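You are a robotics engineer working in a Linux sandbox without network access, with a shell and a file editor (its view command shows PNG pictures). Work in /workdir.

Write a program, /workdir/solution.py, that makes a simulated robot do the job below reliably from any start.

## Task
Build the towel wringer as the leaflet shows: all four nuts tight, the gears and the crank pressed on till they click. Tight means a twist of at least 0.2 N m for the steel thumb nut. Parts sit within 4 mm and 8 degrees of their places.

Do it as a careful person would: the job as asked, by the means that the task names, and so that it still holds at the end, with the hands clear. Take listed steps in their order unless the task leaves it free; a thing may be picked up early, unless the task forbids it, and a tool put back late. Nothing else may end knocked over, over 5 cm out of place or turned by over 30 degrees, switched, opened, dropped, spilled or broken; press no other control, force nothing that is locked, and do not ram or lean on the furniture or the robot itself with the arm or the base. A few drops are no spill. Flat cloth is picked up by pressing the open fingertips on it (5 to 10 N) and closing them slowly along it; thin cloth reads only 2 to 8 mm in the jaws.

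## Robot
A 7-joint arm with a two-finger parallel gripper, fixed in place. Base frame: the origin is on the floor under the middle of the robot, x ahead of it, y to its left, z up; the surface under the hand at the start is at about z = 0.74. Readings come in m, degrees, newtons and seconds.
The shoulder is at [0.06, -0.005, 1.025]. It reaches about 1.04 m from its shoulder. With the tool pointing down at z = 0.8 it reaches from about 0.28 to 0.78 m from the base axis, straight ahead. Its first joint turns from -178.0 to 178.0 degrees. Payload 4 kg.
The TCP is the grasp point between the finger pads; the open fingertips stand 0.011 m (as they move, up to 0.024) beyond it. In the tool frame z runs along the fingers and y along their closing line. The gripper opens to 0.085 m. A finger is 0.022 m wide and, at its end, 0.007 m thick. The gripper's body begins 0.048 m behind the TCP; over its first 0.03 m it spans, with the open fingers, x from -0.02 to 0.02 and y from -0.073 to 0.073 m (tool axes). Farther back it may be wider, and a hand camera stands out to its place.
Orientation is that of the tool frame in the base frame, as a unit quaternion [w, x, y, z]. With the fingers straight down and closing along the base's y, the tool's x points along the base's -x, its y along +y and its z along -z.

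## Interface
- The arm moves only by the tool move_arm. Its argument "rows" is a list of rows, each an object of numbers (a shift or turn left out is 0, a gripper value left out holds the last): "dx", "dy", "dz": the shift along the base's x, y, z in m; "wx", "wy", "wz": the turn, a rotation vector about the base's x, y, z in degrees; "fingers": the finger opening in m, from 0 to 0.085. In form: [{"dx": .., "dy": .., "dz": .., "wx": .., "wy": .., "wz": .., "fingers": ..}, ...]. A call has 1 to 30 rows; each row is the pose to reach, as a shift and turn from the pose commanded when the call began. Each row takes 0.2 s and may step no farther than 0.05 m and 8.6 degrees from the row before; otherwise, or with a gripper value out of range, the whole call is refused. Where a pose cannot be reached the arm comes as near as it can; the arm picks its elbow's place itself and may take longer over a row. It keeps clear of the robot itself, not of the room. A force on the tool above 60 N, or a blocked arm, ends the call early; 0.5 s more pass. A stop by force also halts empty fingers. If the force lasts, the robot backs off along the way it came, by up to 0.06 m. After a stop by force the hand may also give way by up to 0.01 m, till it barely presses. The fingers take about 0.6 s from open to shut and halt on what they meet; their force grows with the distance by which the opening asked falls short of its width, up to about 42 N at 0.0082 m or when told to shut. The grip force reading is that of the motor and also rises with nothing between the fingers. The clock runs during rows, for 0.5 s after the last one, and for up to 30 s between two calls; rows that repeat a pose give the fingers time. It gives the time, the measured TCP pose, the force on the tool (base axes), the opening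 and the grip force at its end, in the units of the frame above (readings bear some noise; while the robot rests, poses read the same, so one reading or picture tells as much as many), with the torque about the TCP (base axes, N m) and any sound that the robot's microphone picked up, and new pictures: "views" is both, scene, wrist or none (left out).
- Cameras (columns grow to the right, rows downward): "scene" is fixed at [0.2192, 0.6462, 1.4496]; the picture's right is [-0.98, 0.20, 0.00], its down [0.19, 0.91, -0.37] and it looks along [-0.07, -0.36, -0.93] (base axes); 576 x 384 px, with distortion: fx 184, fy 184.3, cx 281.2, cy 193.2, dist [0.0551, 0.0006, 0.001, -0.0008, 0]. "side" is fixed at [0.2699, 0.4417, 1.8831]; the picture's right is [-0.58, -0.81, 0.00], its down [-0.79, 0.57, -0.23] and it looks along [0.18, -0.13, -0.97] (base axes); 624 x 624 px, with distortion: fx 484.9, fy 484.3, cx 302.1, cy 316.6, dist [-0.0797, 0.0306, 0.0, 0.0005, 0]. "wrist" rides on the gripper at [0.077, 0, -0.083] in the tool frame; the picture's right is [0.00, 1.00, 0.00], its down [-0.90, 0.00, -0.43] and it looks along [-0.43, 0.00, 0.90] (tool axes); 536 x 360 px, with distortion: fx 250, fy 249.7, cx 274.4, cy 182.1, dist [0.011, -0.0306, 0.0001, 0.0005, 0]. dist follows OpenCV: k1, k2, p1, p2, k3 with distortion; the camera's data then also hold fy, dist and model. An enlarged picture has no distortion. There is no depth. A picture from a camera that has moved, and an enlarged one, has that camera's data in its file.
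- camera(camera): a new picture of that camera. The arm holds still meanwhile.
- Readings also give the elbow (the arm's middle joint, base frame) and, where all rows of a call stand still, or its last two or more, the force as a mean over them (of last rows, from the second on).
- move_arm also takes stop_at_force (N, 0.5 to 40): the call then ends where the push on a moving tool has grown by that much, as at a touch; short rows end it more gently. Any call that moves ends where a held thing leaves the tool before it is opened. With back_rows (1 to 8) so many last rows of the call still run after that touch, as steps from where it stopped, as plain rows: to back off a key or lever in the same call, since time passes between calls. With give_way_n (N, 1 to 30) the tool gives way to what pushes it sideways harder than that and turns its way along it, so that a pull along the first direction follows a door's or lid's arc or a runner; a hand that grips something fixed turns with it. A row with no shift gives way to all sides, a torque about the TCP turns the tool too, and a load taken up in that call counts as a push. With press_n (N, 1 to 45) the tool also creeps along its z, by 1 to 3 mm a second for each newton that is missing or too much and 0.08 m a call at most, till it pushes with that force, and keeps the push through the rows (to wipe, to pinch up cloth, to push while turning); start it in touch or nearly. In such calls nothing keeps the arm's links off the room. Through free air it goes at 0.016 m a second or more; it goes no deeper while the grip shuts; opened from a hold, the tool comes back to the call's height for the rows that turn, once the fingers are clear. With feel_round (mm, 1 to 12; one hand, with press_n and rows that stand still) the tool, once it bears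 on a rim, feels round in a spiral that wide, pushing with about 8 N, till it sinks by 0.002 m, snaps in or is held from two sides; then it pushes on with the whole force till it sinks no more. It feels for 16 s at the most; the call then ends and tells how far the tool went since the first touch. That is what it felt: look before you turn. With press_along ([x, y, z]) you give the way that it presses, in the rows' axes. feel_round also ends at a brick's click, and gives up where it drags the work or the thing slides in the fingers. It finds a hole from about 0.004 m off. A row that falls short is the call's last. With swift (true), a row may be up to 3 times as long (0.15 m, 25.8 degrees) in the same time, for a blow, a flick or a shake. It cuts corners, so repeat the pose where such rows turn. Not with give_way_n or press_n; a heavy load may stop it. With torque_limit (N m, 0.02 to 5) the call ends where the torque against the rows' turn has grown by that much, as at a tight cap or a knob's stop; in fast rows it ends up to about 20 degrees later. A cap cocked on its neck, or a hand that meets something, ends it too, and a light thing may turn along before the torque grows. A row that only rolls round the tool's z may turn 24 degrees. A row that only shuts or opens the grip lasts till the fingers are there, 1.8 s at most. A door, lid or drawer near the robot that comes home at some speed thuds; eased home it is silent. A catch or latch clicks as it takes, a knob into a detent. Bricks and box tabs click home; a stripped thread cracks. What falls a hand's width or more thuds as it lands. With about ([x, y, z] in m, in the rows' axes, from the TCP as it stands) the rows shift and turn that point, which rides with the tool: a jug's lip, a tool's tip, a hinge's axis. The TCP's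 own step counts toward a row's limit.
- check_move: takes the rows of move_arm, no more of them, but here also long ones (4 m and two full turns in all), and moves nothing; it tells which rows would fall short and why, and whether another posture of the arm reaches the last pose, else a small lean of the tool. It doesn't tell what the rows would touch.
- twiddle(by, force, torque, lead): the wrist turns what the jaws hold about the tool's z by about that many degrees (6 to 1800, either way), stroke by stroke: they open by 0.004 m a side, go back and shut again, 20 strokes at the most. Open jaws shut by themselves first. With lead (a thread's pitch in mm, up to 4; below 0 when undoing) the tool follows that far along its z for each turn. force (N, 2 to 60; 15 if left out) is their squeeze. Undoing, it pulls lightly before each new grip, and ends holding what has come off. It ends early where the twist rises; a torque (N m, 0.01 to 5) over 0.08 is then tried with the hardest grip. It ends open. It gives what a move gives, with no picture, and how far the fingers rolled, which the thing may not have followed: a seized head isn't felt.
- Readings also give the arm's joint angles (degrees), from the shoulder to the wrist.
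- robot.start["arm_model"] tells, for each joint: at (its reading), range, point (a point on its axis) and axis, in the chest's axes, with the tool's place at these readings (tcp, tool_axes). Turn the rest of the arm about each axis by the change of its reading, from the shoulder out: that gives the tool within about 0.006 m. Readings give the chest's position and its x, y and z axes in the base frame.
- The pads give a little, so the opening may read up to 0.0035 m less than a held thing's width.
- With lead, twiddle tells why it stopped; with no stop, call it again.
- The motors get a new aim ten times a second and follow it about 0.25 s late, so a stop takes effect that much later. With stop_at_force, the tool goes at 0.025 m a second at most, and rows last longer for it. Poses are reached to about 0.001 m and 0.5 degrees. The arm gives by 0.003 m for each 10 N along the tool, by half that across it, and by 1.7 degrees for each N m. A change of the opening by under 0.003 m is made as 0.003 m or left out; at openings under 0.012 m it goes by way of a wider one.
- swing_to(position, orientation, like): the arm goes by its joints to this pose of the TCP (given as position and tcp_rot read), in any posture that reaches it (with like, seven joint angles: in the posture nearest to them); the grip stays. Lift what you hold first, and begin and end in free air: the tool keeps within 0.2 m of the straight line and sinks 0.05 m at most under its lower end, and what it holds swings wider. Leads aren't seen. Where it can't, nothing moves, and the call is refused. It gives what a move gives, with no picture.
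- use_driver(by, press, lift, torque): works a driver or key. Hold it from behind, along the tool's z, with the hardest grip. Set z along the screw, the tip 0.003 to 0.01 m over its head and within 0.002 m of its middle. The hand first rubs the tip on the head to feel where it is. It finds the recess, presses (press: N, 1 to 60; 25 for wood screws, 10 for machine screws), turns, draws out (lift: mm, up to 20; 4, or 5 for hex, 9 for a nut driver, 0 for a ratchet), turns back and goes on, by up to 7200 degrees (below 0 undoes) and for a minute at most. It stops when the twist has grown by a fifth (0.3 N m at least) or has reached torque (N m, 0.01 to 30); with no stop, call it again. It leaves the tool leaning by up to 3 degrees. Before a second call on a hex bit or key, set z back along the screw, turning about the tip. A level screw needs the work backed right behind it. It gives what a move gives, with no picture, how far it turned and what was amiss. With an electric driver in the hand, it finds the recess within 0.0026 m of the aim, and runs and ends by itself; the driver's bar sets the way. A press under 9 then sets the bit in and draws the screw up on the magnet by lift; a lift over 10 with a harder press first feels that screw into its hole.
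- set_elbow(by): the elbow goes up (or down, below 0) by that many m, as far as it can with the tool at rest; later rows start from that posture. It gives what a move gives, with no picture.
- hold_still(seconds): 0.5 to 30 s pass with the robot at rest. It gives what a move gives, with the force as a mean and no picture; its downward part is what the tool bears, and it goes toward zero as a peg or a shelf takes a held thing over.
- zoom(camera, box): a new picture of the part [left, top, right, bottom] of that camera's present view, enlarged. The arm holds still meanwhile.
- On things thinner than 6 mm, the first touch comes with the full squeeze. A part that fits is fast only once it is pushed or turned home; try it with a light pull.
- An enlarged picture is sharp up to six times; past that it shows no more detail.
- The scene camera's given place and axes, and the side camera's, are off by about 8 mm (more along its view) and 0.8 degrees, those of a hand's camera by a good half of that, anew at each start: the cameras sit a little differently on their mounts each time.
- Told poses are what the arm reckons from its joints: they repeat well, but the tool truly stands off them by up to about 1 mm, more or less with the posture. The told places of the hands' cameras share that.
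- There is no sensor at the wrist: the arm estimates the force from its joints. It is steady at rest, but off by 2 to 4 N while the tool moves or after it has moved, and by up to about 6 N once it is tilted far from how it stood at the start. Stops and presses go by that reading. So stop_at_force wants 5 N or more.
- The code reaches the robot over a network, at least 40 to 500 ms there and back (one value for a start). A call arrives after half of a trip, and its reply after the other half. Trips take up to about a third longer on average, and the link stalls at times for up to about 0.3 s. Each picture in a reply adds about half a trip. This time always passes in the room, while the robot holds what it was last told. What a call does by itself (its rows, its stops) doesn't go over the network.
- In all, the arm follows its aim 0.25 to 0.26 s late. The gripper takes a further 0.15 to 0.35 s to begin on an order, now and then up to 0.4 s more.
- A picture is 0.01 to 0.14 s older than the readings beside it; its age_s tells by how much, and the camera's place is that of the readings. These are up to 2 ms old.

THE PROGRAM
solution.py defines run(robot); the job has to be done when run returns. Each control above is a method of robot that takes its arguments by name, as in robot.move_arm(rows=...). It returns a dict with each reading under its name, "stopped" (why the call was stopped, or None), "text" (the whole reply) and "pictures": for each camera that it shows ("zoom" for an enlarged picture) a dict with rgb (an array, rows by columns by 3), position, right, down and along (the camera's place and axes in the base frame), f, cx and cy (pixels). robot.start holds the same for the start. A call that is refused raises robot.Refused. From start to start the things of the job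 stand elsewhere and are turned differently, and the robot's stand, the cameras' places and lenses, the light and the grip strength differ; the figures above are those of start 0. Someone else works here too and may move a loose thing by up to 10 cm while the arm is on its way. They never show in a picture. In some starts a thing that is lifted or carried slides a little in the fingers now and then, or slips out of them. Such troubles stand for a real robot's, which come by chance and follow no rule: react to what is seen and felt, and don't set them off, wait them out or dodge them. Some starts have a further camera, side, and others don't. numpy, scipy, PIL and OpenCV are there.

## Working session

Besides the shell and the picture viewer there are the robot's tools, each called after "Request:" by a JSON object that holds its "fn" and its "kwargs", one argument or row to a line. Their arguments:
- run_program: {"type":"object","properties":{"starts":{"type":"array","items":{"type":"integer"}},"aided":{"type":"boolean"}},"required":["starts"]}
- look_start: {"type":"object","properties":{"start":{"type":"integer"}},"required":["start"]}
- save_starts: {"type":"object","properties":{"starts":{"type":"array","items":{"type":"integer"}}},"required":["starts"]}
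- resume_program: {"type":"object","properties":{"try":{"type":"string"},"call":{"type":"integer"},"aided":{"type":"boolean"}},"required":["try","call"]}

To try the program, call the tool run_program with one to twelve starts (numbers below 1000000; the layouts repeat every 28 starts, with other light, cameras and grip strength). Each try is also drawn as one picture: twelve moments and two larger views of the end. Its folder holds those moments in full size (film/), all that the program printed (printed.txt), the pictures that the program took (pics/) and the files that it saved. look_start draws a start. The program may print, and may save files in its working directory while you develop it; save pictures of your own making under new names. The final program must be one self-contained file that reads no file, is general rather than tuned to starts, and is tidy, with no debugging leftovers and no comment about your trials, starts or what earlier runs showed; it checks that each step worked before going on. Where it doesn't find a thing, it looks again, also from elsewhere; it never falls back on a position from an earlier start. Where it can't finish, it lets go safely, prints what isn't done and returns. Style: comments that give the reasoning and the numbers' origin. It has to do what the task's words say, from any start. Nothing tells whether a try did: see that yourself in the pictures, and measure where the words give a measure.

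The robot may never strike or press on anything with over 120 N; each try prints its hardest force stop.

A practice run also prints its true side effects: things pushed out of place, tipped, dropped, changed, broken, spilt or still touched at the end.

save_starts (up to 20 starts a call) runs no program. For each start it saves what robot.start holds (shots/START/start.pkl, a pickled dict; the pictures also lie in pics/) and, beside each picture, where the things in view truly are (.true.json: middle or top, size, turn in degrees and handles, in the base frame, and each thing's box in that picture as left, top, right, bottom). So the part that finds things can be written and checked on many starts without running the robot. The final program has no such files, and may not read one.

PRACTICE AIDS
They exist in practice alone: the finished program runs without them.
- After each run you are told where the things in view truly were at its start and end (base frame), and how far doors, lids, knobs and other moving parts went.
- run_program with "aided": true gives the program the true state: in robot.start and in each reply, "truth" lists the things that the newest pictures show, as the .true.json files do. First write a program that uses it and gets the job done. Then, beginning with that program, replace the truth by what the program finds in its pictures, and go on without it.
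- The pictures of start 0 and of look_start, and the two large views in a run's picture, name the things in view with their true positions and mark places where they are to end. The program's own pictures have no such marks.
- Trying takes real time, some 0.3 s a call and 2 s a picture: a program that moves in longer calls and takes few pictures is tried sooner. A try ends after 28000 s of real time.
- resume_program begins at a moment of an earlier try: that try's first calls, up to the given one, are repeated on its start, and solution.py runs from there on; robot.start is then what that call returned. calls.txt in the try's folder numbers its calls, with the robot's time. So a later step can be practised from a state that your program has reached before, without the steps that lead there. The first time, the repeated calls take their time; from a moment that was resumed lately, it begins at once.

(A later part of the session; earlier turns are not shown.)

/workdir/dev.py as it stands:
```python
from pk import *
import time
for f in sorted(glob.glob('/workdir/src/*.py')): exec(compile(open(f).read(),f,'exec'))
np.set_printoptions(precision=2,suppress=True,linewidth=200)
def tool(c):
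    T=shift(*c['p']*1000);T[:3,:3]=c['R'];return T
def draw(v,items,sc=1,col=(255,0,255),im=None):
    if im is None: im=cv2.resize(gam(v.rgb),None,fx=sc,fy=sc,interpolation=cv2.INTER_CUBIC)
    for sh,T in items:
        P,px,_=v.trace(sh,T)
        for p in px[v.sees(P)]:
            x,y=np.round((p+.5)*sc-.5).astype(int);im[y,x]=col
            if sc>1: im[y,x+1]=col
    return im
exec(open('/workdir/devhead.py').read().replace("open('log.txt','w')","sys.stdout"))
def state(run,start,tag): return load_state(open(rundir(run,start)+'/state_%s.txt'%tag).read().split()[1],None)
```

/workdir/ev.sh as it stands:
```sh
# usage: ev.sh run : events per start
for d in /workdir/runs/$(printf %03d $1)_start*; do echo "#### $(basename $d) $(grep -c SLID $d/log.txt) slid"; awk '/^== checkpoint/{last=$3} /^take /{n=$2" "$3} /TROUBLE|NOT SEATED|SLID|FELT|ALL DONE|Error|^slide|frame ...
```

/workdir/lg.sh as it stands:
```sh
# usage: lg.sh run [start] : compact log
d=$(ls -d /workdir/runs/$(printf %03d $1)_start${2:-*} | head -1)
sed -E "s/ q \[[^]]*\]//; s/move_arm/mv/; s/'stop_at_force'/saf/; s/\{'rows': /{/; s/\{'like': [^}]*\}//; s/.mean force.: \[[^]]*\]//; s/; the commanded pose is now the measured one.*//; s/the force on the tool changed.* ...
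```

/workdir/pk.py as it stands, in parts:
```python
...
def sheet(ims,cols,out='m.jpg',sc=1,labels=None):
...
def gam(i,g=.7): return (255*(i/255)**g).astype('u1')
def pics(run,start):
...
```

Request:
{"fn": "run_program", "kwargs": {
  "starts": [176,177,178,179,180,181,182,183,184,185,186,187]
}}

```text
start 176: the program ran to its end; ended at 2019 s after 833 calls; force stops 0; side effects: none; picture: runs/066_start176/film.png
truly, at the start (base frame, m): wringer frame middle [0.583, 0.232, 0.841], turned -90.0 degrees; drip pan middle [0.32, 0.301, 0.751], turned 83.0 degrees; bearing block middle [0.505, -0.009, 0.753], turned -30.0 degrees; pressure saddle middle [0.461, 0.108, 0.752], turned -125.0 degrees; coil spring middle [0.499, -0.08, 0.753], turned -110.0 degrees; bearing block middle [0.63, -0.244, 0.753], turned -103.0 degrees; pressure saddle middle [0.387, -0.059, 0.752], turned 144.0 degrees; coil spring middle [0.312, 0.132, 0.753], turned -93.0 degrees; lower roller middle [0.38, 0.546, 0.768], turned -178.0 degrees; upper roller middle [0.459, 0.557, 0.768], turned -179.0 degrees; feed board middle [0.574, 0.578, 0.762], turned -66.0 degrees; feed board middle [0.644, 0.609, 0.762], turned -66.0 degrees; bridge middle [0.642, -0.051, 0.762], turned -102.0 degrees; steel thumb nut middle [0.453, 0.309, 0.747], turned -158.0 degrees; steel thumb nut middle [0.33, -0.124, 0.747], turned 50.0 degrees; steel thumb nut middle [0.428, -0.219, 0.747], turned -161.0 degrees
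truly, at the end (base frame, m): wringer frame middle [0.583, 0.232, 0.841], turned -90.0 degrees; drip pan middle [0.583, 0.231, 0.763], turned -89.0 degrees; bearing block middle [0.582, 0.332, 0.818], turned -90.0 degrees; pressure saddle middle [0.583, 0.332, 0.89], turned -89.0 degrees; pressure saddle middle [0.584, 0.132, 0.89], turned 90.0 degrees; coil spring middle [0.582, 0.332, 0.905], turned 49.0 degrees; lower roller middle [0.583, 0.218, 0.823], turned -179.0 degrees; upper roller middle [0.584, 0.227, 0.866], turned -180.0 degrees; feed board middle [0.649, 0.233, 0.839], turned -90.0 degrees; feed board middle [0.518, 0.232, 0.839], turned -89.0 degrees; bridge middle [0.583, 0.231, 0.924], turned -89.0 degrees; steel thumb nut middle [0.61, 0.332, 0.935], turned 64.0 degrees; steel thumb nut middle [0.554, 0.332, 0.935], turned 67.0 degrees; steel thumb nut middle [0.556, 0.132, 0.935], turned -164.0 degrees; steel thumb nut middle [0.612, 0.132, 0.935], turned 56.0 degrees; gear middle [0.585, 0.113, 0.866], turned 0.0 degrees

start 177: the program ran to its end; ended at 2030 s after 831 calls; force stops 0; side effects: none; picture: runs/066_start177/film.png
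truly, at the start (base frame, m): wringer frame middle [0.395, 0.488, 0.841], turned 132.0 degrees; drip pan middle [0.214, 0.385, 0.751], turned -75.0 degrees; bearing block middle [0.514, 0.199, 0.753], turned 159.0 degrees; pressure saddle middle [0.634, 0.029, 0.752], turned -144.0 degrees; coil spring middle [0.792, 0.147, 0.753], turned -63.0 degrees; bearing block middle [0.401, 0.102, 0.753], turned 20.0 degrees; pressure saddle middle [0.46, 0.232, 0.752], turned 123.0 degrees; coil spring middle [0.556, -0.029, 0.753], turned -127.0 degrees; lower roller middle [0.02, 0.581, 0.768], turned -142.0 degrees; upper roller middle [0.078, 0.636, 0.768], turned -143.0 degrees; feed board middle [0.159, 0.696, 0.762], turned -51.0 degrees; feed board middle [0.218, 0.744, 0.762], turned -51.0 degrees; bridge middle [0.682, 0.334, 0.762], turned -48.0 degrees; steel thumb nut middle [0.47, 0.061, 0.747], turned -67.0 degrees; steel thumb nut middle [0.368, 0.327, 0.747], turned -98.0 degrees; steel thumb nut middle [0.541, 0.256, 0.747], turned 27.0 degrees
truly, at the end (base frame, m): wringer frame middle [0.395, 0.488, 0.841], turned 132.0 degrees; drip pan middle [0.395, 0.49, 0.763], turned 132.0 degrees; bearing block middle [0.462, 0.415, 0.818], turned 132.0 degrees; pressure saddle middle [0.328, 0.563, 0.89], turned -48.0 degrees; coil spring middle [0.328, 0.563, 0.905], turned -15.0 degrees; bearing block middle [0.328, 0.563, 0.818], turned 132.0 degrees; pressure saddle middle [0.462, 0.414, 0.89], turned 132.0 degrees; lower roller middle [0.405, 0.479, 0.823], turned -138.0 degrees; upper roller middle [0.397, 0.485, 0.866], turned 42.0 degrees; feed board middle [0.346, 0.444, 0.839], turned -48.0 degrees; feed board middle [0.444, 0.533, 0.839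], turned -48.0 degrees; bridge middle [0.395, 0.488, 0.924], turned 132.0 degrees; steel thumb nut middle [0.349, 0.581, 0.935], turned -46.0 degrees; steel thumb nut middle [0.307, 0.544, 0.935], turned 50.0 degrees; steel thumb nut middle [0.441, 0.395, 0.935], turned 48.0 degrees; steel thumb nut middle [0.483, 0.433, 0.935], turned 116.0 degrees

start 178: the program ran to its end; ended at 2367 s after 837 calls; force stops 0; side effects: none; picture: runs/066_start178/film.png
truly, at the start (base frame, m): wringer frame middle [0.585, 0.282, 0.841], turned -1.0 degrees; drip pan middle [0.367, 0.224, 0.751], turned -86.0 degrees; bearing block middle [0.579, -0.209, 0.753], turned -162.0 degrees; pressure saddle middle [0.756, 0.148, 0.752], turned -27.0 degrees; coil spring middle [0.355, 0.102, 0.753], turned -67.0 degrees; bearing block middle [0.344, -0.064, 0.753], turned -180.0 degrees; pressure saddle middle [0.366, -0.001, 0.752], turned -78.0 degrees; coil spring middle [0.691, 0.116, 0.753], turned 84.0 degrees; lower roller middle [0.393, 0.505, 0.768], turned 179.0 degrees; upper roller middle [0.473, 0.512, 0.768], turned 178.0 degrees; feed board middle [0.693, 0.515, 0.762], turned -82.0 degrees; feed board middle [0.768, 0.525, 0.762], turned -82.0 degrees; bridge middle [0.667, -0.058, 0.762], turned -84.0 degrees; steel thumb nut middle [0.675, -0.223, 0.747], turned -7.0 degrees; steel thumb nut middle [0.483, 0.085, 0.747], turned -39.0 degrees; steel thumb nut middle [0.408, -0.321, 0.747], turned -161.0 degrees
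truly, at the end (base frame, m): wringer frame middle [0.565, 0.189, 0.841], turned 55.0 degrees; drip pan middle [0.567, 0.189, 0.763], turned 55.0 degrees; bearing block middle [0.508, 0.107, 0.818], turned -125.0 degrees; pressure saddle middle [0.508, 0.107, 0.89], turned 55.0 degrees; coil spring middle [0.623, 0.271, 0.905], turned 21.0 degrees; bearing block middle [0.623, 0.271, 0.818], turned -125.0 degrees; pressure saddle middle [0.623, 0.271, 0.89], turned 55.0 degrees; coil spring middle [0.508, 0.107, 0.905], turned 109.0 degrees; lower roller middle [0.557, 0.178, 0.823], turned 145.0 degrees; upper roller middle [0.564, 0.185, 0.866], turned 145.0 degrees; feed board middle [0.62, 0.15, 0.839], turned -125.0 degrees; feed board middle [0.511, 0.226, 0.839], turned 55.0 degrees; bridge middle [0.565, 0.189, 0.924], turned 55.0 degrees; steel thumb nut middle [0.531, 0.091, 0.935], turned 15.0 degrees; steel thumb nut middle [0.6, 0.286, 0.935], turned -76.0 degrees; steel thumb nut middle [0.485, 0.123, 0.935], turned -142.0 degrees

start 179: the program ran to its end; ended at 2354 s after 887 calls; force stops 0; side effects: none; picture: runs/066_start179/film.png
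truly, at the start (base frame, m): wringer frame middle [0.594, 0.223, 0.841], turned -1.0 degrees; drip pan middle [0.376, 0.211, 0.751], turned 71.0 degrees; bearing block middle [0.553, -0.177, 0.753], turned -162.0 degrees; pressure saddle middle [0.352, -0.073, 0.752], turned 98.0 degrees; coil spring middle [0.546, 0.091, 0.753], turned 61.0 degrees; bearing block middle [0.712, 0.028, 0.753], turned 55.0 degrees; pressure saddle middle [0.598, 0.099, 0.752], turned 85.0 degrees; coil spring middle [0.369, -0.007, 0.753], turned 28.0 degrees; lower roller middle [0.418, 0.458, 0.768], turned 174.0 degrees; upper roller middle [0.499, 0.458, 0.768], turned 173.0 degrees; feed board middle [0.646, 0.488, 0.762], turned -87.0 degrees; feed board middle [0.722, 0.492, 0.762], turned -87.0 degrees; bridge middle [0.694, -0.135, 0.762], turned -81.0 degrees; steel thumb nut middle [0.359, 0.067, 0.747], turned 43.0 degrees; steel thumb nut middle [0.794, -0.244, 0.747], turned 144.0 degrees; steel thumb nut middle [0.399, -0.278, 0.747], turned 162.0 degrees
truly, at the end (base frame, m): wringer frame middle [0.578, 0.191, 0.841], turned -18.0 degrees; drip pan middle [0.578, 0.19, 0.763], turned 162.0 degrees; bearing block middle [0.674, 0.161, 0.818], turned -18.0 degrees; pressure saddle middle [0.483, 0.221, 0.89], turned 162.0 degrees; coil spring middle [0.483, 0.222, 0.905], turned 144.0 degrees; bearing block middle [0.483, 0.221, 0.818], turned 162.0 degrees; pressure saddle middle [0.674, 0.161, 0.89], turned -18.0 degrees; coil spring middle [0.673, 0.161, 0.905], turned -77.0 degrees; lower roller middle [0.565, 0.196, 0.823], turned 72.0 degrees; upper roller middle [0.574, 0.192, 0.866], turned 72.0 degrees; feed board middle [0.559, 0.128, 0.839],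 turned 162.0 degrees; feed board middle [0.598, 0.254, 0.839], turned 162.0 degrees; bridge middle [0.578, 0.191, 0.924], turned -17.0 degrees; steel thumb nut middle [0.665, 0.134, 0.935], turned -4.0 degrees; steel thumb nut middle [0.682, 0.188, 0.935], turned 102.0 degrees; steel thumb nut middle [0.491, 0.248, 0.935], turned -179.0 degrees

start 180: the program ran to its end; ended at 2216 s after 935 calls; force stops 0; side effects: none; picture: runs/066_start180/film.png
truly, at the start (base frame, m): wringer frame middle [0.335, 0.549, 0.841], turned -130.0 degrees; drip pan middle [0.168, 0.448, 0.751], turned -36.0 degrees; bearing block middle [0.476, 0.28, 0.753], turned 87.0 degrees; pressure saddle middle [0.427, 0.377, 0.752], turned 53.0 degrees; coil spring middle [0.492, 0.428, 0.753], turned 28.0 degrees; bearing block middle [0.522, 0.132, 0.753], turned -43.0 degrees; pressure saddle middle [0.443, 0.172, 0.752], turned 177.0 degrees; coil spring middle [0.256, 0.361, 0.753], turned 36.0 degrees; lower roller middle [0.009, 0.657, 0.768], turned -130.0 degrees; upper roller middle [0.054, 0.724, 0.768], turned -131.0 degrees; feed board middle [0.153, 0.817, 0.762], turned -38.0 degrees; feed board middle [0.2, 0.877, 0.762], turned -38.0 degrees; bridge middle [0.618, 0.408, 0.762], turned -46.0 degrees; steel thumb nut middle [0.728, 0.41, 0.747], turned 20.0 degrees; steel thumb nut middle [0.295, 0.335, 0.747], turned 119.0 degrees; steel thumb nut middle [0.399, 0.306, 0.747], turned -97.0 degrees
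truly, at the end (base frame, m): wringer frame middle [0.359, 0.453, 0.841], turned -89.0 degrees; drip pan middle [0.36, 0.454, 0.763], turned -89.0 degrees; bearing block middle [0.361, 0.354, 0.818], turned 91.0 degrees; pressure saddle middle [0.361, 0.353, 0.89], turned 91.0 degrees; coil spring middle [0.358, 0.553, 0.905], turned 65.0 degrees; bearing block middle [0.358, 0.554, 0.818], turned -89.0 degrees; pressure saddle middle [0.359, 0.553, 0.89], turned 91.0 degrees; coil spring middle [0.361, 0.353, 0.905], turned -26.0 degrees; lower roller middle [0.359, 0.44, 0.823], turned -179.0 degrees; upper roller middle [0.36, 0.449, 0.866], turned -179.0 degrees; feed board middle [0.426, 0.455, 0.839], turned -89.0 degrees; feed board middle [0.293, 0.452, 0.839], turned 91.0 degrees; bridge middle [0.36, 0.453, 0.924], turned -89.0 degrees; steel thumb nut middle [0.33, 0.553, 0.935], turned 67.0 degrees; steel thumb nut middle [0.333, 0.353, 0.935], turned 115.0 degrees; steel thumb nut middle [0.389, 0.353, 0.935], turned -71.0 degrees

start 181: the program ran to its end; ended at 1944 s after 851 calls; force stops 0; side effects: none; picture: runs/066_start181/film.png
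truly, at the start (base frame, m): wringer frame middle [0.444, 0.495, 0.841], turned -135.0 degrees; drip pan middle [0.423, 0.233, 0.751], turned -135.0 degrees; bearing block middle [0.664, 0.09, 0.753], turned 129.0 degrees; pressure saddle middle [0.633, 0.439, 0.752], turned -80.0 degrees; coil spring middle [0.569, 0.288, 0.753], turned 15.0 degrees; bearing block middle [0.514, 0.189, 0.753], turned -60.0 degrees; pressure saddle middle [0.476, 0.118, 0.752], turned -86.0 degrees; coil spring middle [0.542, 0.232, 0.753], turned -131.0 degrees; lower roller middle [0.099, 0.529, 0.768], turned -149.0 degrees; upper roller middle [0.163, 0.578, 0.768], turned -150.0 degrees; feed board middle [0.225, 0.672, 0.762], turned -51.0 degrees; feed board middle [0.284, 0.72, 0.762], turned -51.0 degrees; bridge middle [0.747, 0.173, 0.762], turned -43.0 degrees; steel thumb nut middle [0.328, 0.334, 0.747], turned 72.0 degrees; steel thumb nut middle [0.532, 0.081, 0.747], turned -25.0 degrees; steel thumb nut middle [0.768, 0.323, 0.747], turned -115.0 degrees
truly, at the end (base frame, m): wringer frame middle [0.436, 0.389, 0.841], turned -100.0 degrees; drip pan middle [0.437, 0.389, 0.763], turned -100.0 degrees; bearing block middle [0.419, 0.291, 0.818], turned 80.0 degrees; pressure saddle middle [0.453, 0.488, 0.89], turned -100.0 degrees; coil spring middle [0.419, 0.29, 0.905], turned 23.0 degrees; bearing block middle [0.453, 0.488, 0.818], turned -100.0 degrees; pressure saddle middle [0.419, 0.29, 0.89], turned -100.0 degrees; coil spring middle [0.453, 0.488, 0.905], turned -101.0 degrees; lower roller middle [0.433, 0.375, 0.823], turned 170.0 degrees; upper roller middle [0.436, 0.384, 0.866], turned 170.0 degrees; feed board middle [0.502, 0.377,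 0.839], turned -100.0 degrees; feed board middle [0.371, 0.4, 0.839], turned -100.0 degrees; bridge middle [0.436, 0.388, 0.924], turned -100.0 degrees; steel thumb nut middle [0.481, 0.482, 0.935], turned 14.0 degrees; steel thumb nut middle [0.391, 0.295, 0.935], turned -7.0 degrees; steel thumb nut middle [0.426, 0.492, 0.935], turned -72.0 degrees

start 182: the program ran to its end; ended at 2133 s after 797 calls; force stops 0; side effects: none; picture: runs/066_start182/film.png
truly, at the start (base frame, m): wringer frame middle [0.565, 0.224, 0.841], turned 1.0 degrees; drip pan middle [0.367, 0.135, 0.751], turned -89.0 degrees; bearing block middle [0.335, -0.19, 0.753], turned -179.0 degrees; pressure saddle middle [0.449, -0.401, 0.752], turned -17.0 degrees; coil spring middle [0.433, -0.021, 0.753], turned -42.0 degrees; bearing block middle [0.567, 0.011, 0.753], turned -161.0 degrees; pressure saddle middle [0.572, -0.3, 0.752], turned -110.0 degrees; coil spring middle [0.448, 0.043, 0.753], turned 138.0 degrees; lower roller middle [0.371, 0.451, 0.768], turned -168.0 degrees; upper roller middle [0.448, 0.476, 0.768], turned -169.0 degrees; feed board middle [0.535, 0.474, 0.762], turned -90.0 degrees; feed board middle [0.611, 0.473, 0.762], turned -90.0 degrees; bridge middle [0.656, -0.146, 0.762], turned -95.0 degrees; steel thumb nut middle [0.363, -0.356, 0.747], turned 135.0 degrees; steel thumb nut middle [0.309, -0.286, 0.747], turned 88.0 degrees; steel thumb nut middle [0.572, -0.135, 0.747], turned 154.0 degrees
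truly, at the end (base frame, m): wringer frame middle [0.568, 0.193, 0.841], turned -15.0 degrees; drip pan middle [0.568, 0.192, 0.763], turned -15.0 degrees; bearing block middle [0.666, 0.168, 0.818], turned -15.0 degrees; pressure saddle middle [0.665, 0.168, 0.89], turned 165.0 degrees; coil spring middle [0.666, 0.168, 0.905], turned -30.0 degrees; bearing block middle [0.472, 0.219, 0.818], turned -15.0 degrees; pressure saddle middle [0.472, 0.218, 0.89], turned -15.0 degrees; coil spring middle [0.472, 0.218, 0.905], turned 174.0 degrees; lower roller middle [0.556, 0.197, 0.823], turned 75.0 degrees; upper roller middle [0.564, 0.193, 0.866], turned 75.0 degrees; feed board middle [0.552, 0.13, 0.839], turned 165.0 degrees; feed board middle [0.586, 0.257, 0.839], turned 165.0 degrees; bridge middle [0.568, 0.193, 0.924], turned -15.0 degrees; steel thumb nut middle [0.479, 0.245, 0.935], turned 164.0 degrees; steel thumb nut middle [0.658, 0.141, 0.935], turned 115.0 degrees; steel thumb nut middle [0.672, 0.195, 0.935], turned 147.0 degrees

start 183: the program ran to its end; ended at 1783 s after 747 calls; force stops 0; side effects: none; picture: runs/066_start183/film.png
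truly, at the start (base frame, m): wringer frame middle [0.346, 0.431, 0.841], turned -45.0 degrees; drip pan middle [0.258, 0.261, 0.751], turned -42.0 degrees; bearing block middle [0.344, 0.609, 0.753], turned -32.0 degrees; pressure saddle middle [0.478, 0.54, 0.752], turned 58.0 degrees; coil spring middle [0.443, 0.056, 0.753], turned 141.0 degrees; bearing block middle [0.715, 0.254, 0.753], turned 129.0 degrees; pressure saddle middle [0.26, 0.351, 0.752], turned -8.0 degrees; coil spring middle [0.542, 0.491, 0.753], turned 62.0 degrees; lower roller middle [0.055, 0.545, 0.768], turned -139.0 degrees; upper roller middle [0.111, 0.603, 0.768], turned -140.0 degrees; feed board middle [0.226, 0.766, 0.762], turned -63.0 degrees; feed board middle [0.294, 0.8, 0.762], turned -63.0 degrees; bridge middle [0.573, 0.266, 0.762], turned -49.0 degrees; steel thumb nut middle [0.569, 0.1, 0.747], turned 33.0 degrees; steel thumb nut middle [0.476, 0.127, 0.747], turned 64.0 degrees; steel thumb nut middle [0.406, 0.24, 0.747], turned -125.0 degrees
truly, at the end (base frame, m): wringer frame middle [0.346, 0.431, 0.841], turned -45.0 degrees; drip pan middle [0.346, 0.432, 0.763], turned -45.0 degrees; bearing block middle [0.417, 0.361, 0.818], turned -45.0 degrees; pressure saddle middle [0.417, 0.361, 0.89], turned 135.0 degrees; coil spring middle [0.276, 0.503, 0.905], turned 166.0 degrees; bearing block middle [0.275, 0.502, 0.818], turned 135.0 degrees; pressure saddle middle [0.276, 0.503, 0.89], turned -45.0 degrees; coil spring middle [0.417, 0.362, 0.905], turned 87.0 degrees; lower roller middle [0.355, 0.422, 0.823], turned -135.0 degrees; upper roller middle [0.35, 0.429, 0.866], turned -135.0 degrees; feed board middle [0.393, 0.479, 0.839], turned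 -45.0 degrees; feed board middle [0.299, 0.384, 0.839], turned -45.0 degrees; bridge middle [0.347, 0.432, 0.924], turned -45.0 degrees; steel thumb nut middle [0.295, 0.522, 0.935], turned 67.0 degrees; steel thumb nut middle [0.437, 0.381, 0.935], turned 49.0 degrees; steel thumb nut middle [0.397, 0.341, 0.935], turned -80.0 degrees

start 184: the program ran to its end; ended at 2192 s after 874 calls; force stops 0; side effects: none; picture: runs/066_start184/film.png
truly, at the start (base frame, m): wringer frame middle [0.609, 0.265, 0.841], turned 165.0 degrees; drip pan middle [0.38, 0.292, 0.751], turned -91.0 degrees; bearing block middle [0.874, -0.061, 0.753], turned -131.0 degrees; pressure saddle middle [0.608, -0.259, 0.752], turned -120.0 degrees; coil spring middle [0.575, 0.005, 0.753], turned 32.0 degrees; bearing block middle [0.439, -0.311, 0.753], turned 93.0 degrees; pressure saddle middle [0.392, 0.058, 0.752], turned 161.0 degrees; coil spring middle [0.624, 0.08, 0.753], turned 62.0 degrees; lower roller middle [0.381, 0.534, 0.768], turned -169.0 degrees; upper roller middle [0.458, 0.557, 0.768], turned -170.0 degrees; feed board middle [0.589, 0.569, 0.762], turned -109.0 degrees; feed board middle [0.66, 0.545, 0.762], turned -109.0 degrees; bridge middle [0.665, -0.1, 0.762], turned -90.0 degrees; steel thumb nut middle [0.37, -0.091, 0.747], turned 164.0 degrees; steel thumb nut middle [0.446, -0.136, 0.747], turned 55.0 degrees; steel thumb nut middle [0.451, -0.215, 0.747], turned -85.0 degrees
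truly, at the end (base frame, m): wringer frame middle [0.561, 0.273, 0.841], turned 165.0 degrees; drip pan middle [0.562, 0.274, 0.763], turned -15.0 degrees; bearing block middle [0.658, 0.247, 0.818], turned 165.0 degrees; pressure saddle middle [0.465, 0.3, 0.89], turned -16.0 degrees; coil spring middle [0.658, 0.247, 0.905], turned 36.0 degrees; bearing block middle [0.465, 0.3, 0.818], turned 165.0 degrees; pressure saddle middle [0.658, 0.247, 0.89], turned -16.0 degrees; coil spring middle [0.465, 0.3, 0.905], turned 86.0 degrees; lower roller middle [0.548, 0.278, 0.823], turned 75.0 degrees; upper roller middle [0.557, 0.274, 0.866], turned 74.0 degrees; feed board middle [0.544, 0.209, 0.839], turned 165.0 degrees; feed board middle [0.579, 0.337, 0.839], turned 164.0 degrees; bridge middle [0.561, 0.273, 0.924], turned -15.0 degrees; steel thumb nut middle [0.665, 0.274, 0.935], turned 173.0 degrees; steel thumb nut middle [0.65, 0.22, 0.935], turned 59.0 degrees; steel thumb nut middle [0.472, 0.327, 0.935], turned -77.0 degrees

start 185: the program ran to its end; ended at 1872 s after 798 calls; force stops 0; side effects: none; picture: runs/066_start185/film.png
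truly, at the start (base frame, m): wringer frame middle [0.525, 0.079, 0.841], turned -95.0 degrees; drip pan middle [0.349, 0.085, 0.751], turned -78.0 degrees; bearing block middle [0.32, -0.231, 0.753], turned 39.0 degrees; pressure saddle middle [0.662, 0.046, 0.752], turned -91.0 degrees; coil spring middle [0.384, -0.05, 0.753], turned 128.0 degrees; bearing block middle [0.409, -0.16, 0.753], turned 96.0 degrees; pressure saddle middle [0.518, -0.107, 0.752], turned 75.0 degrees; coil spring middle [0.709, -0.182, 0.753], turned -152.0 degrees; lower roller middle [0.376, 0.4, 0.768], turned -171.0 degrees; upper roller middle [0.454, 0.421, 0.768], turned -172.0 degrees; feed board middle [0.59, 0.341, 0.762], turned -84.0 degrees; feed board middle [0.665, 0.349, 0.762], turned -84.0 degrees; bridge middle [0.615, -0.25, 0.762], turned -90.0 degrees; steel thumb nut middle [0.668, -0.09, 0.747], turned 127.0 degrees; steel thumb nut middle [0.325, -0.326, 0.747], turned -164.0 degrees; steel thumb nut middle [0.376, -0.358, 0.747], turned -41.0 degrees
truly, at the end (base frame, m): wringer frame middle [0.525, 0.079, 0.841], turned -95.0 degrees; drip pan middle [0.525, 0.079, 0.763], turned 86.0 degrees; bearing block middle [0.533, 0.18, 0.818], turned 85.0 degrees; pressure saddle middle [0.517, -0.02, 0.89], turned -95.0 degrees; coil spring middle [0.532, 0.18, 0.905], turned -174.0 degrees; bearing block middle [0.516, -0.02, 0.818], turned 85.0 degrees; pressure saddle middle [0.533, 0.18, 0.89], turned 85.0 degrees; coil spring middle [0.516, -0.02, 0.905], turned -163.0 degrees; lower roller middle [0.523, 0.066, 0.823], turned 175.0 degrees; upper roller middle [0.525, 0.075, 0.866], turned 175.0 degrees; feed board middle [0.591, 0.074, 0.839],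 turned -95.0 degrees; feed board middle [0.46, 0.085, 0.839], turned -95.0 degrees; bridge middle [0.526, 0.08, 0.924], turned 85.0 degrees; steel thumb nut middle [0.544, -0.023, 0.935], turned 128.0 degrees; steel thumb nut middle [0.561, 0.177, 0.935], turned -103.0 degrees; steel thumb nut middle [0.488, -0.018, 0.935], turned -8.0 degrees

start 186: the program ran to its end; ended at 2150 s after 853 calls; force stops 0; side effects: none; picture: runs/066_start186/film.png
truly, at the start (base frame, m): wringer frame middle [0.609, 0.189, 0.841], turned -169.0 degrees; drip pan middle [0.368, 0.176, 0.751], turned 102.0 degrees; bearing block middle [0.422, -0.169, 0.753], turned 89.0 degrees; pressure saddle middle [0.378, -0.022, 0.752], turned 46.0 degrees; coil spring middle [0.706, 0.003, 0.753], turned 158.0 degrees; bearing block middle [0.489, -0.1, 0.753], turned 17.0 degrees; pressure saddle middle [0.552, -0.099, 0.752], turned -38.0 degrees; coil spring middle [0.451, 0.018, 0.753], turned 40.0 degrees; lower roller middle [0.428, 0.464, 0.768], turned -174.0 degrees; upper roller middle [0.507, 0.481, 0.768], turned -175.0 degrees; feed board middle [0.651, 0.492, 0.762], turned -86.0 degrees; feed board middle [0.727, 0.497, 0.762], turned -86.0 degrees; bridge middle [0.657, -0.151, 0.762], turned -90.0 degrees; steel thumb nut middle [0.635, 0.032, 0.747], turned -124.0 degrees; steel thumb nut middle [0.404, -0.26, 0.747], turned 177.0 degrees; steel thumb nut middle [0.558, -0.043, 0.747], turned -41.0 degrees
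truly, at the end (base frame, m): wringer frame middle [0.549, 0.223, 0.841], turned 167.0 degrees; drip pan middle [0.55, 0.223, 0.763], turned 167.0 degrees; bearing block middle [0.453, 0.246, 0.818], turned 167.0 degrees; pressure saddle middle [0.647, 0.2, 0.89], turned -13.0 degrees; coil spring middle [0.452, 0.246, 0.905], turned -166.0 degrees; bearing block middle [0.647, 0.2, 0.818], turned 167.0 degrees; pressure saddle middle [0.453, 0.245, 0.89], turned -13.0 degrees; coil spring middle [0.647, 0.2, 0.905], turned 103.0 degrees; lower roller middle [0.537, 0.227, 0.823], turned 77.0 degrees; upper roller middle [0.545, 0.223, 0.866], turned 77.0 degrees; feed board middle [0.534, 0.158, 0.839], turned 167.0 degrees; feed board middle [0.565, 0.287, 0.839], turned 167.0 degrees; bridge middle [0.549, 0.223, 0.924], turned -13.0 degrees; steel thumb nut middle [0.446, 0.219, 0.935], turned -150.0 degrees; steel thumb nut middle [0.653, 0.227, 0.935], turned -118.0 degrees; steel thumb nut middle [0.64, 0.173, 0.935], turned -47.0 degrees

start 187: the program ran to its end; ended at 2141 s after 851 calls; force stops 0; side effects: none; picture: runs/066_start187/film.png
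truly, at the start (base frame, m): wringer frame middle [0.492, 0.137, 0.841], turned 86.0 degrees; drip pan middle [0.352, 0.166, 0.751], turned -93.0 degrees; bearing block middle [0.645, 0.161, 0.753], turned -8.0 degrees; pressure saddle middle [0.299, -0.258, 0.752], turned 178.0 degrees; coil spring middle [0.371, -0.049, 0.753], turned 105.0 degrees; bearing block middle [0.382, -0.2, 0.753], turned -47.0 degrees; pressure saddle middle [0.519, -0.04, 0.752], turned -89.0 degrees; coil spring middle [0.395, -0.251, 0.753], turned 92.0 degrees; lower roller middle [0.386, 0.452, 0.768], turned -176.0 degrees; upper roller middle [0.465, 0.466, 0.768], turned -177.0 degrees; feed board middle [0.54, 0.479, 0.762], turned -91.0 degrees; feed board middle [0.616, 0.478, 0.762], turned -91.0 degrees; bridge middle [0.644, -0.157, 0.762], turned -71.0 degrees; steel thumb nut middle [0.407, -0.119, 0.747], turned 66.0 degrees; steel thumb nut middle [0.629, 0.074, 0.747], turned -51.0 degrees; steel thumb nut middle [0.46, -0.113, 0.747], turned 136.0 degrees
truly, at the end (base frame, m): wringer frame middle [0.492, 0.137, 0.841], turned 86.0 degrees; drip pan middle [0.493, 0.138, 0.763], turned 86.0 degrees; bearing block middle [0.485, 0.038, 0.818], turned -94.0 degrees; pressure saddle middle [0.486, 0.038, 0.89], turned -94.0 degrees; coil spring middle [0.499, 0.237, 0.905], turned 99.0 degrees; bearing block middle [0.499, 0.237, 0.818], turned -94.0 degrees; pressure saddle middle [0.499, 0.237, 0.89], turned 86.0 degrees; coil spring middle [0.486, 0.038, 0.905], turned 108.0 degrees; lower roller middle [0.491, 0.124, 0.823], turned 176.0 degrees; upper roller middle [0.493, 0.133, 0.866], turned 176.0 degrees; feed board middle [0.427, 0.141, 0.839],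 turned -94.0 degrees; feed board middle [0.558, 0.133, 0.839], turned -94.0 degrees; bridge middle [0.493, 0.136, 0.924], turned 86.0 degrees; steel thumb nut middle [0.527, 0.235, 0.935], turned 72.0 degrees; steel thumb nut middle [0.471, 0.239, 0.935], turned -57.0 degrees; steel thumb nut middle [0.457, 0.039, 0.935], turned 115.0 degrees
```

```bash
cd /workdir; sh ev.sh 66 | grep -vE 'SLID$|REFUSED|frame again' | cut -c1-150
```

```text
#### 066_start176 0 slid
  195 >survey (drip pan) FELT to 1.3
  1107 >s15 (gear 2.1) FELT to -0.3
  1182 >s17 (crank 9.0) #746 move_arm LEFT THE TOOL
  1184 >s17 (crank 9.0) TROUBLE a LEFT THE TOOL
  1222 >s17 (crank 9.2) #770 swing_to LEFT THE TOOL THUD
  1223 >s17 (crank 9.2) TROUBLE a LEFT THE TOOL
  1324 >s18 (crank 1.7) ALL DONE
#### 066_start177 0 slid
  656 >s9 (spring 0.5) #392 move_arm LEFT THE TOOL
  657 >s9 (spring 0.5) TROUBLE a LEFT THE TOOL
  1127 >s15 (gear 2.0) FELT to -0.1
  1174 >s16 (gear 2.3) FELT to -0.1
  1205 >s17 (crank 5.0) #770 move_arm LEFT THE TOOL
  1206 >s17 (crank 5.0) TROUBLE a LEFT THE TOOL
  1305 >s18 (crank 2.2) ALL DONE
#### 066_start178 0 slid
  203 >s0 (drip pan) slide [ -8.35 -81.82 0. ] [ 0. 0. 55.] ['thumb nut']
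  232 >s0 (thumb nut) slide [ -8.35 -81.82 0. ] [ 0. 0. 55.] []
  1159 >s15 (gear 2.3) FELT to -0.8
  1303 >s18 (crank 2.2) ALL DONE
#### 066_start179 1 slid
  191 >survey (drip pan) FELT to -1.4
  214 >s0 (drip pan) slide [-34.03 -25.05 0. ] [ 0. 0. -15.] ['spring', 'pressure saddle']
  243 >s0 (spring 0.3) slide [-34.03 -25.05 0. ] [ 0. 0. -15.] ['pressure saddle']
  272 >s0 (pressure saddle) slide [-34.03 -25.05 0. ] [ 0. 0. -15.] []
  1288 >s16 (gear 2.6) FELT to -0.1
  1385 >s18 (crank 2.5) ALL DONE
#### 066_start180 0 slid
  206 >s0 (drip pan) slide [ 32.45 -91.59 0. ] [ 0. 0. 40.] ['spring', 'pressure saddle', 'thumb nut', 'thumb nut']
  238 >s0 (spring 0.6) slide [ 32.45 -91.59 0. ] [ 0. 0. 40.] ['pressure saddle', 'thumb nut', 'thumb nut']
  267 >s0 (pressure saddle) slide [ 32.45 -91.59 0. ] [ 0. 0. 40.] ['thumb nut', 'thumb nut']
  296 >s0 (thumb nut) slide [ 32.45 -91.59 0. ] [ 0. 0. 40.] ['thumb nut']
  322 >s0 (thumb nut) slide [ 32.45 -91.59 0. ] [ 0. 0. 40.] []
  1317 >s15 (gear 2.2) FELT to 1.7
  1462 >s18 (crank 1.7) ALL DONE
#### 066_start181 0 slid
  200 >s0 (drip pan) slide [ -1.59 -106.81 0. ] [ 0. 0. 35.] ['thumb nut']
  232 >s0 (thumb nut) slide [ -1.59 -106.81 0. ] [ 0. 0. 35.] []
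  1224 >s16 (gear 2.3) FELT to -0.2
  1322 >s18 (crank 1.7) ALL DONE
#### 066_start182 0 slid
  211 >s0 (drip pan) slide [ -3.92 -33.71 0. ] [ 0. 0. -15.] []
  1157 >s16 (gear 2.7) FELT to -1.0
  1254 >s18 (crank 2.3) ALL DONE
#### 066_start183 0 slid
  1172 >s18 (crank 1.7) ALL DONE
#### 066_start184 0 slid
  173 >survey (drip pan) TROUBLE it was no longer where it had been seen
  236 >s0 (drip pan) slide [-67.55 18.36 0. ] [0. 0. 0.] []
  1230 >s16 (gear 2.4) FELT to -0.3
  1360 >s18 (crank 2.1) ALL DONE
#### 066_start185 1 slid
  284 >s1 (bearing block) TROUBLE it was no longer where it had been seen
  1108 >s15 (gear 2.4) FELT to -1.7
  1250 >s18 (crank 2.9) ALL DONE
#### 066_start186 0 slid
  203 >s0 (drip pan) slide [-47.89 33.82 0. ] [ 0. 0. -25.] []
  239 >s0 (drip pan) slide [19.37 -4.97 0. ] [ 0. 0. -0.] []
  1227 >s16 (gear 2.5) FELT to 0.4
  1324 >s18 (crank 2.4) ALL DONE
#### 066_start187 1 slid
  195 >survey (drip pan) FELT to -1.5
  242 >handy (bearing block) TROUBLE it was no longer where it had been seen
  630 >s7 (pressure saddle) NOT SEATED [ 5.97 -0.71 7.4 ] [ -3.04 -42.57 -1.61] 0.6796500301717058
  631 >s7 (pressure saddle) TROUBLE it is not in its place
  1347 >s18 (crank 1.6) ALL DONE
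```

```bash
cd /workdir && W=170 sh lg.sh 66 187 | sed -n '578,632p' | grep -v ' pic '; echo; W=150 sh lg.sh 66 176 | sed -n '1166,1184p;1205,1223p' | grep -v ' pic '
```

```text
 #337 swing_to t 832.7 [553. -55.9 840.4] F [-3.7, -0.3, 1.3] w 48.8 0.0 
 #338 mv {3, saf: 15} t 834.6 [552.9 -56.7 815.5] F [-2.7, -0.5, 3.2] w 48.8 0.0 
close_up pressure saddle [518.44 -40.51 740.47] [0.89 0.34 0. ] [-0. 0. 0.01] 0.71 0.47
 #340 mv {3, saf: 15} t 836.9 [543.9 -51.6 798.9] F [-1.3, 0.6, 2.0] w 48.8 0.0 
 #341 mv {10, saf: 7} t 839.7 [527.9 -44.6 768.3] F [-1.3, 0.0, 0.5] w 48.8 0.1 
feel [-16.06 6.95 -30.31] left -0.2
close_up pressure saddle [518.23 -40.66 740.47] [-0.2 -0.14 0. ] [-0. 0. -0.04] 0.70 0.41
 #343 mv {1} t 841.6 [528.1 -44.7 768.8] F [-1.5, 0.0, 0.3] w 23.2 30.1 {}
gripped pressure saddle 23.2 [ 0.38 -0.05 0.46]
 #344 mv {5, saf: 20} t 843.4 [528.2 -44.7 776.5] F [-2.0, -1.3, 0.3] w 23.2 29.4 
feel [0. 0. 8.] left -0.2
 #345 mv {4, saf: 15} t 845.6 [528.7 -44.4 806.7] F [-0.9, 2.3, 0.1] w 23.2 29.5 
hold [ 1.6 -0.1 0.9] [ 0. -0. -0.1] 0.29 [0.2 0.1 3.4] [-0. 23.2 0. ] 0.42
SLID
route 1 250.0
 #347 mv {11} t 850.1 [528.8 -44.6 989.8] F [-1.1, -0.5, 0.5] w 23.2 30.0 
 #348 swing_to t 857.4 [481.1 237.1 990.6] F [-0.1, -1.4, 1.9] w 23.2 29.7 
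 #349 mv {4, saf: 15} t 860.1 [480.4 237.9 949.2] F [-1.9, 0.2, 2.2] w 23.2 30.1 
 #350 mv {3, saf: 15} t 861.8 [480.5 237.9 930.8] F [-1.3, -0.7, 2.2] w 23.2 29.7 
hold [0.5 0.1 0.7] [-0.1 -0.2 0.1] 0.49 [-0.3 0.1 2.1] [-0. 5.7 0. ] 0.47
frame [-0.1 -0.07] [0.01] 0.64 74
 #352 mv {2, saf: 15} t 864.2 [480.9 237.7 924.9] F [-0.9, -0.8, 2.0] w 23.2 29.8 
hold [0.6 0.4 0.8] [-0.2 -0.2 0.2] 0.49 [-0.3 0.4 3.5] [-0. 8.1 0.1] 0.49
frame [-0.5 0.34] [-0.] 0.57 44
 #354 mv {2, saf: 15} t 866.4 [480.5 238. 923.3] F [-1.8, -0.4, 0.4] w 23.2 29.7 
 #355 mv {11, saf: 7} t 869.4 [481. 237.8 913.8] F [-0.4, 1.5, 0.4] w 23.2 30.3 
feel [-0. -0. -9.21] left -0.1
 #356 mv {2, saf: 7} t 870.6 [480.7 237.9 912.8] F [-0.5, 1.7, 0.6] w 23.2 29.9 
feel [-0. -0. -0.72] left -0.4
slid to 7.7 of 8.0
 #357 mv {1} t 872.3 [480.7 237.9 913. ] F [-0.5, 1.7, 0.8] w 31.2 0.0 {}
 #358 mv {4, saf: 15} t 875.1 [480.8 237.5 958.3] F [-0.7, 0.7, 0.6] w 31.2 0.0 
route 1 250.0
 #359 mv {3} t 876.8 [480.9 238.1 990. ] F [-1.8, -0.9, -0.6] w 31.2 0.1 
 #360 swing_to t 881.1 [432.1 307.8 993.4] F [-1.3, -0.1, 1.0] w 31.2 0.1 
close_up pressure saddle [499.99 236.79 877.83] [ 0.82 0.53 -0.64] [ 0.02 -0.15 -0.26] 0.16 0.82
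 #363 mv {5, saf: 15} t 886.5 [ 479.4 286.2 1021.2] F [0.1, -0.5, -0.1] w 31.2 0.1 
close_up pressure saddle [500.21 236.42 878.27] [ 1.05 0.16 -0.2 ] [ 0.08 -0.07 -0.02] 0.19 0.88
route 1 281.53852639097795
 #366 swing_to t 893.3 [ 445.6 243. 1021.7] F [-0.8, -0.4, -0.3] w 31.2 0.0 
close_up pressure saddle [500.44 235.49 882.04] [ 1.28 -0.77 3.57] [-0.07 -0.51 -0.48] 0.28 0.87
NOT SEATED [ 5.97 -0.71 7.4 ] [ -3.04 -42.57 -1.61] 0.6796500301717058
TROUBLE it is not in its place
take pressure saddle 2.9 [497.04 236.25 894.69] [ 0. -6.48 33.5 ] [ 0. 0.26 -0.97] 14.0 4

route 1 310.0
 #736 mv {11} t 1798.8 [ 584.7 54. 1050.4] F [0.8, 1.1, -2.2] w 32.0 0.0 
 #737 swing_to t 1801.6 [463. 153.2 968. ] F [0.3, -0.2, -1.3] w 32.0 0.0 
 #738 swing_to t 1804.1 [427.3 168. 990.3] F [1.7, 0.5, -1.7] w 32.0 0.1 
 #739 mv {12, saf: 15} t 1811.5 [404.4 155.8 828.1] F [1.1, -0.5, -0.2] w 32.0 0.0 
close_up crank [446.5 224.98 750.91] [-0.29 -0.16 0.2 ] [0.9 1.24 0.35] 0.66 0.79
 #741 mv {3, saf: 15} t 1813.4 [410.4 155.3 808.2] F [1.0, 0.1, -1.0] w 32.0 0.0 
 #742 mv {10, saf: 7} t 1816.1 [418.4 158.2 774. ] F [1.6, 0.1, -0.2] w 32.0 0.0 
feel [ 7.96 2.64 -33.98] left -0.3
close_up crank [446.54 225.05 751.35] [0.04 0.07 0.44] [-0.03 -0.02 -0.05] 0.65 0.62
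 #744 mv {1} t 1817.6 [418.3 158.2 774.2] F [1.0, 0.4, -0.1] w 18.7 35.0 {}
gripped crank 18.700000000000003 [-0.89 0.18 -0.59]
 #745 mv {5, saf: 20} t 1819.2 [418.4 158.8 782.8] F [0.9, -0.2, -1.1] w 16.5 2.2 
feel [0. 0. 8.] left -0.4
 #746 mv {3, saf: 15} t 1820.2 [418.8 158.2 792.8] F [1.5, 0.0, -0.5] w 0.0 27.3 stopped in row 1: the held thing left the tool
 #747 mv {4} t 1821.6 [419. 158.1 784.3] F [1.9, -0.3, 2.3] w 0.0 25.7 
TROUBLE a move through free air ended early (stopped in row 1: the held thing left the tool
 #760 swing_to t 1865.3 [403.3 155.1 828.9] F [1.0, -0.4, -0.3] w 32.0 0.0 
close_up crank [441.9 225.84 751.39] [-0.68 -0.01 -0.51] [-0.18 0.47 0.12] 0.68 0.76
 #762 mv {3, saf: 15} t 1867.2 [407. 156. 808.7] F [1.1, 0.3, -1.2] w 32.0 0.0 
 #763 mv {10, saf: 7} t 1869.8 [414.4 159. 775.2] F [0.6, 0.8, -1.2] w 32.0 0.0 
feel [ 7.8 2.63 -34.02] left 0.3
close_up crank [441.95 226.13 751.39] [0.05 0.29 0.01] [ 0.06 -0.19 0.05] 0.64 0.55
 #765 mv {1} t 1871.3 [414.4 159. 775.4] F [0.7, 0.9, -1.0] w 18.5 35.6 {}
gripped crank 18.5 [-1.17 0.28 0.43]
 #766 mv {5, saf: 20} t 1873.0 [415.1 159.1 783.7] F [1.5, 0.7, -1.4] w 18.5 35.9 
feel [0. 0. 8.] left -0.7
 #767 mv {4, saf: 15} t 1875.0 [414.4 159.3 813.1] F [0.6, 0.0, -1.9] w 18.5 35.8 
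hold [ 0.1 -0. 0. ] [-0.2 -0.4 0.1] 0.69 [ 0.2 -0.1 1.3] [-0. -5.7 0.1] 0.51
route 1 160.0
 #769 mv {6} t 1878.0 [414.6 158.8 900.6] F [1.3, 0.7, -1.0] w 18.5 36.1 
 #770 swing_to t 1883.3 [384. 111.9 865.7] F [0.6, 0.2, -0.8] w 0.0 27.6 the held thing left the tool
TROUBLE a move through free air ended early (the held thing left the tool
```

```bash
cd /workdir && cat > t.py <<'E'
exec(open('dev.py').read())
P=pics(66,187)
ns=[i for i,c in enumerate(P) if c['call'] in (342,346,351,353)]
sheet([gam(P[n]['rgb'],1.3) for n in ns],2)
E
python t.py; for d in runs/066_* runs/060_*; do awk '/^gripped/{k=$2} /^hold/{if(k=="pressure")print}' $d/log.txt; done | sed -E 's/\[[^]]*\]//g' | awk '{printf "%s/%s ",$2,$3}' | tr ' ' '\n' | sort -n | head -30 | tr '\n' ' '
```

```text
0.29/0.42 0.49/0.47 0.49/0.49 0.50/0.63 0.52/0.59 0.53/0.57 0.54/0.47 0.55/0.56 0.55/0.59 0.56/0.53 0.58/0.46 0.58/0.48 0.58/0.48 0.58/0.52 0.58/0.53 0.58/0.64 0.59/0.47 0.59/0.47 0.59/0.51 0.59/0.52 0.59/0.53 0.60/0.46 0.60/0.47 0.60/0.47 0.60/0.48 0.60/0.49 0.60/0.49 0.60/0.50 0.60/0.52 0.61/0.46 
```

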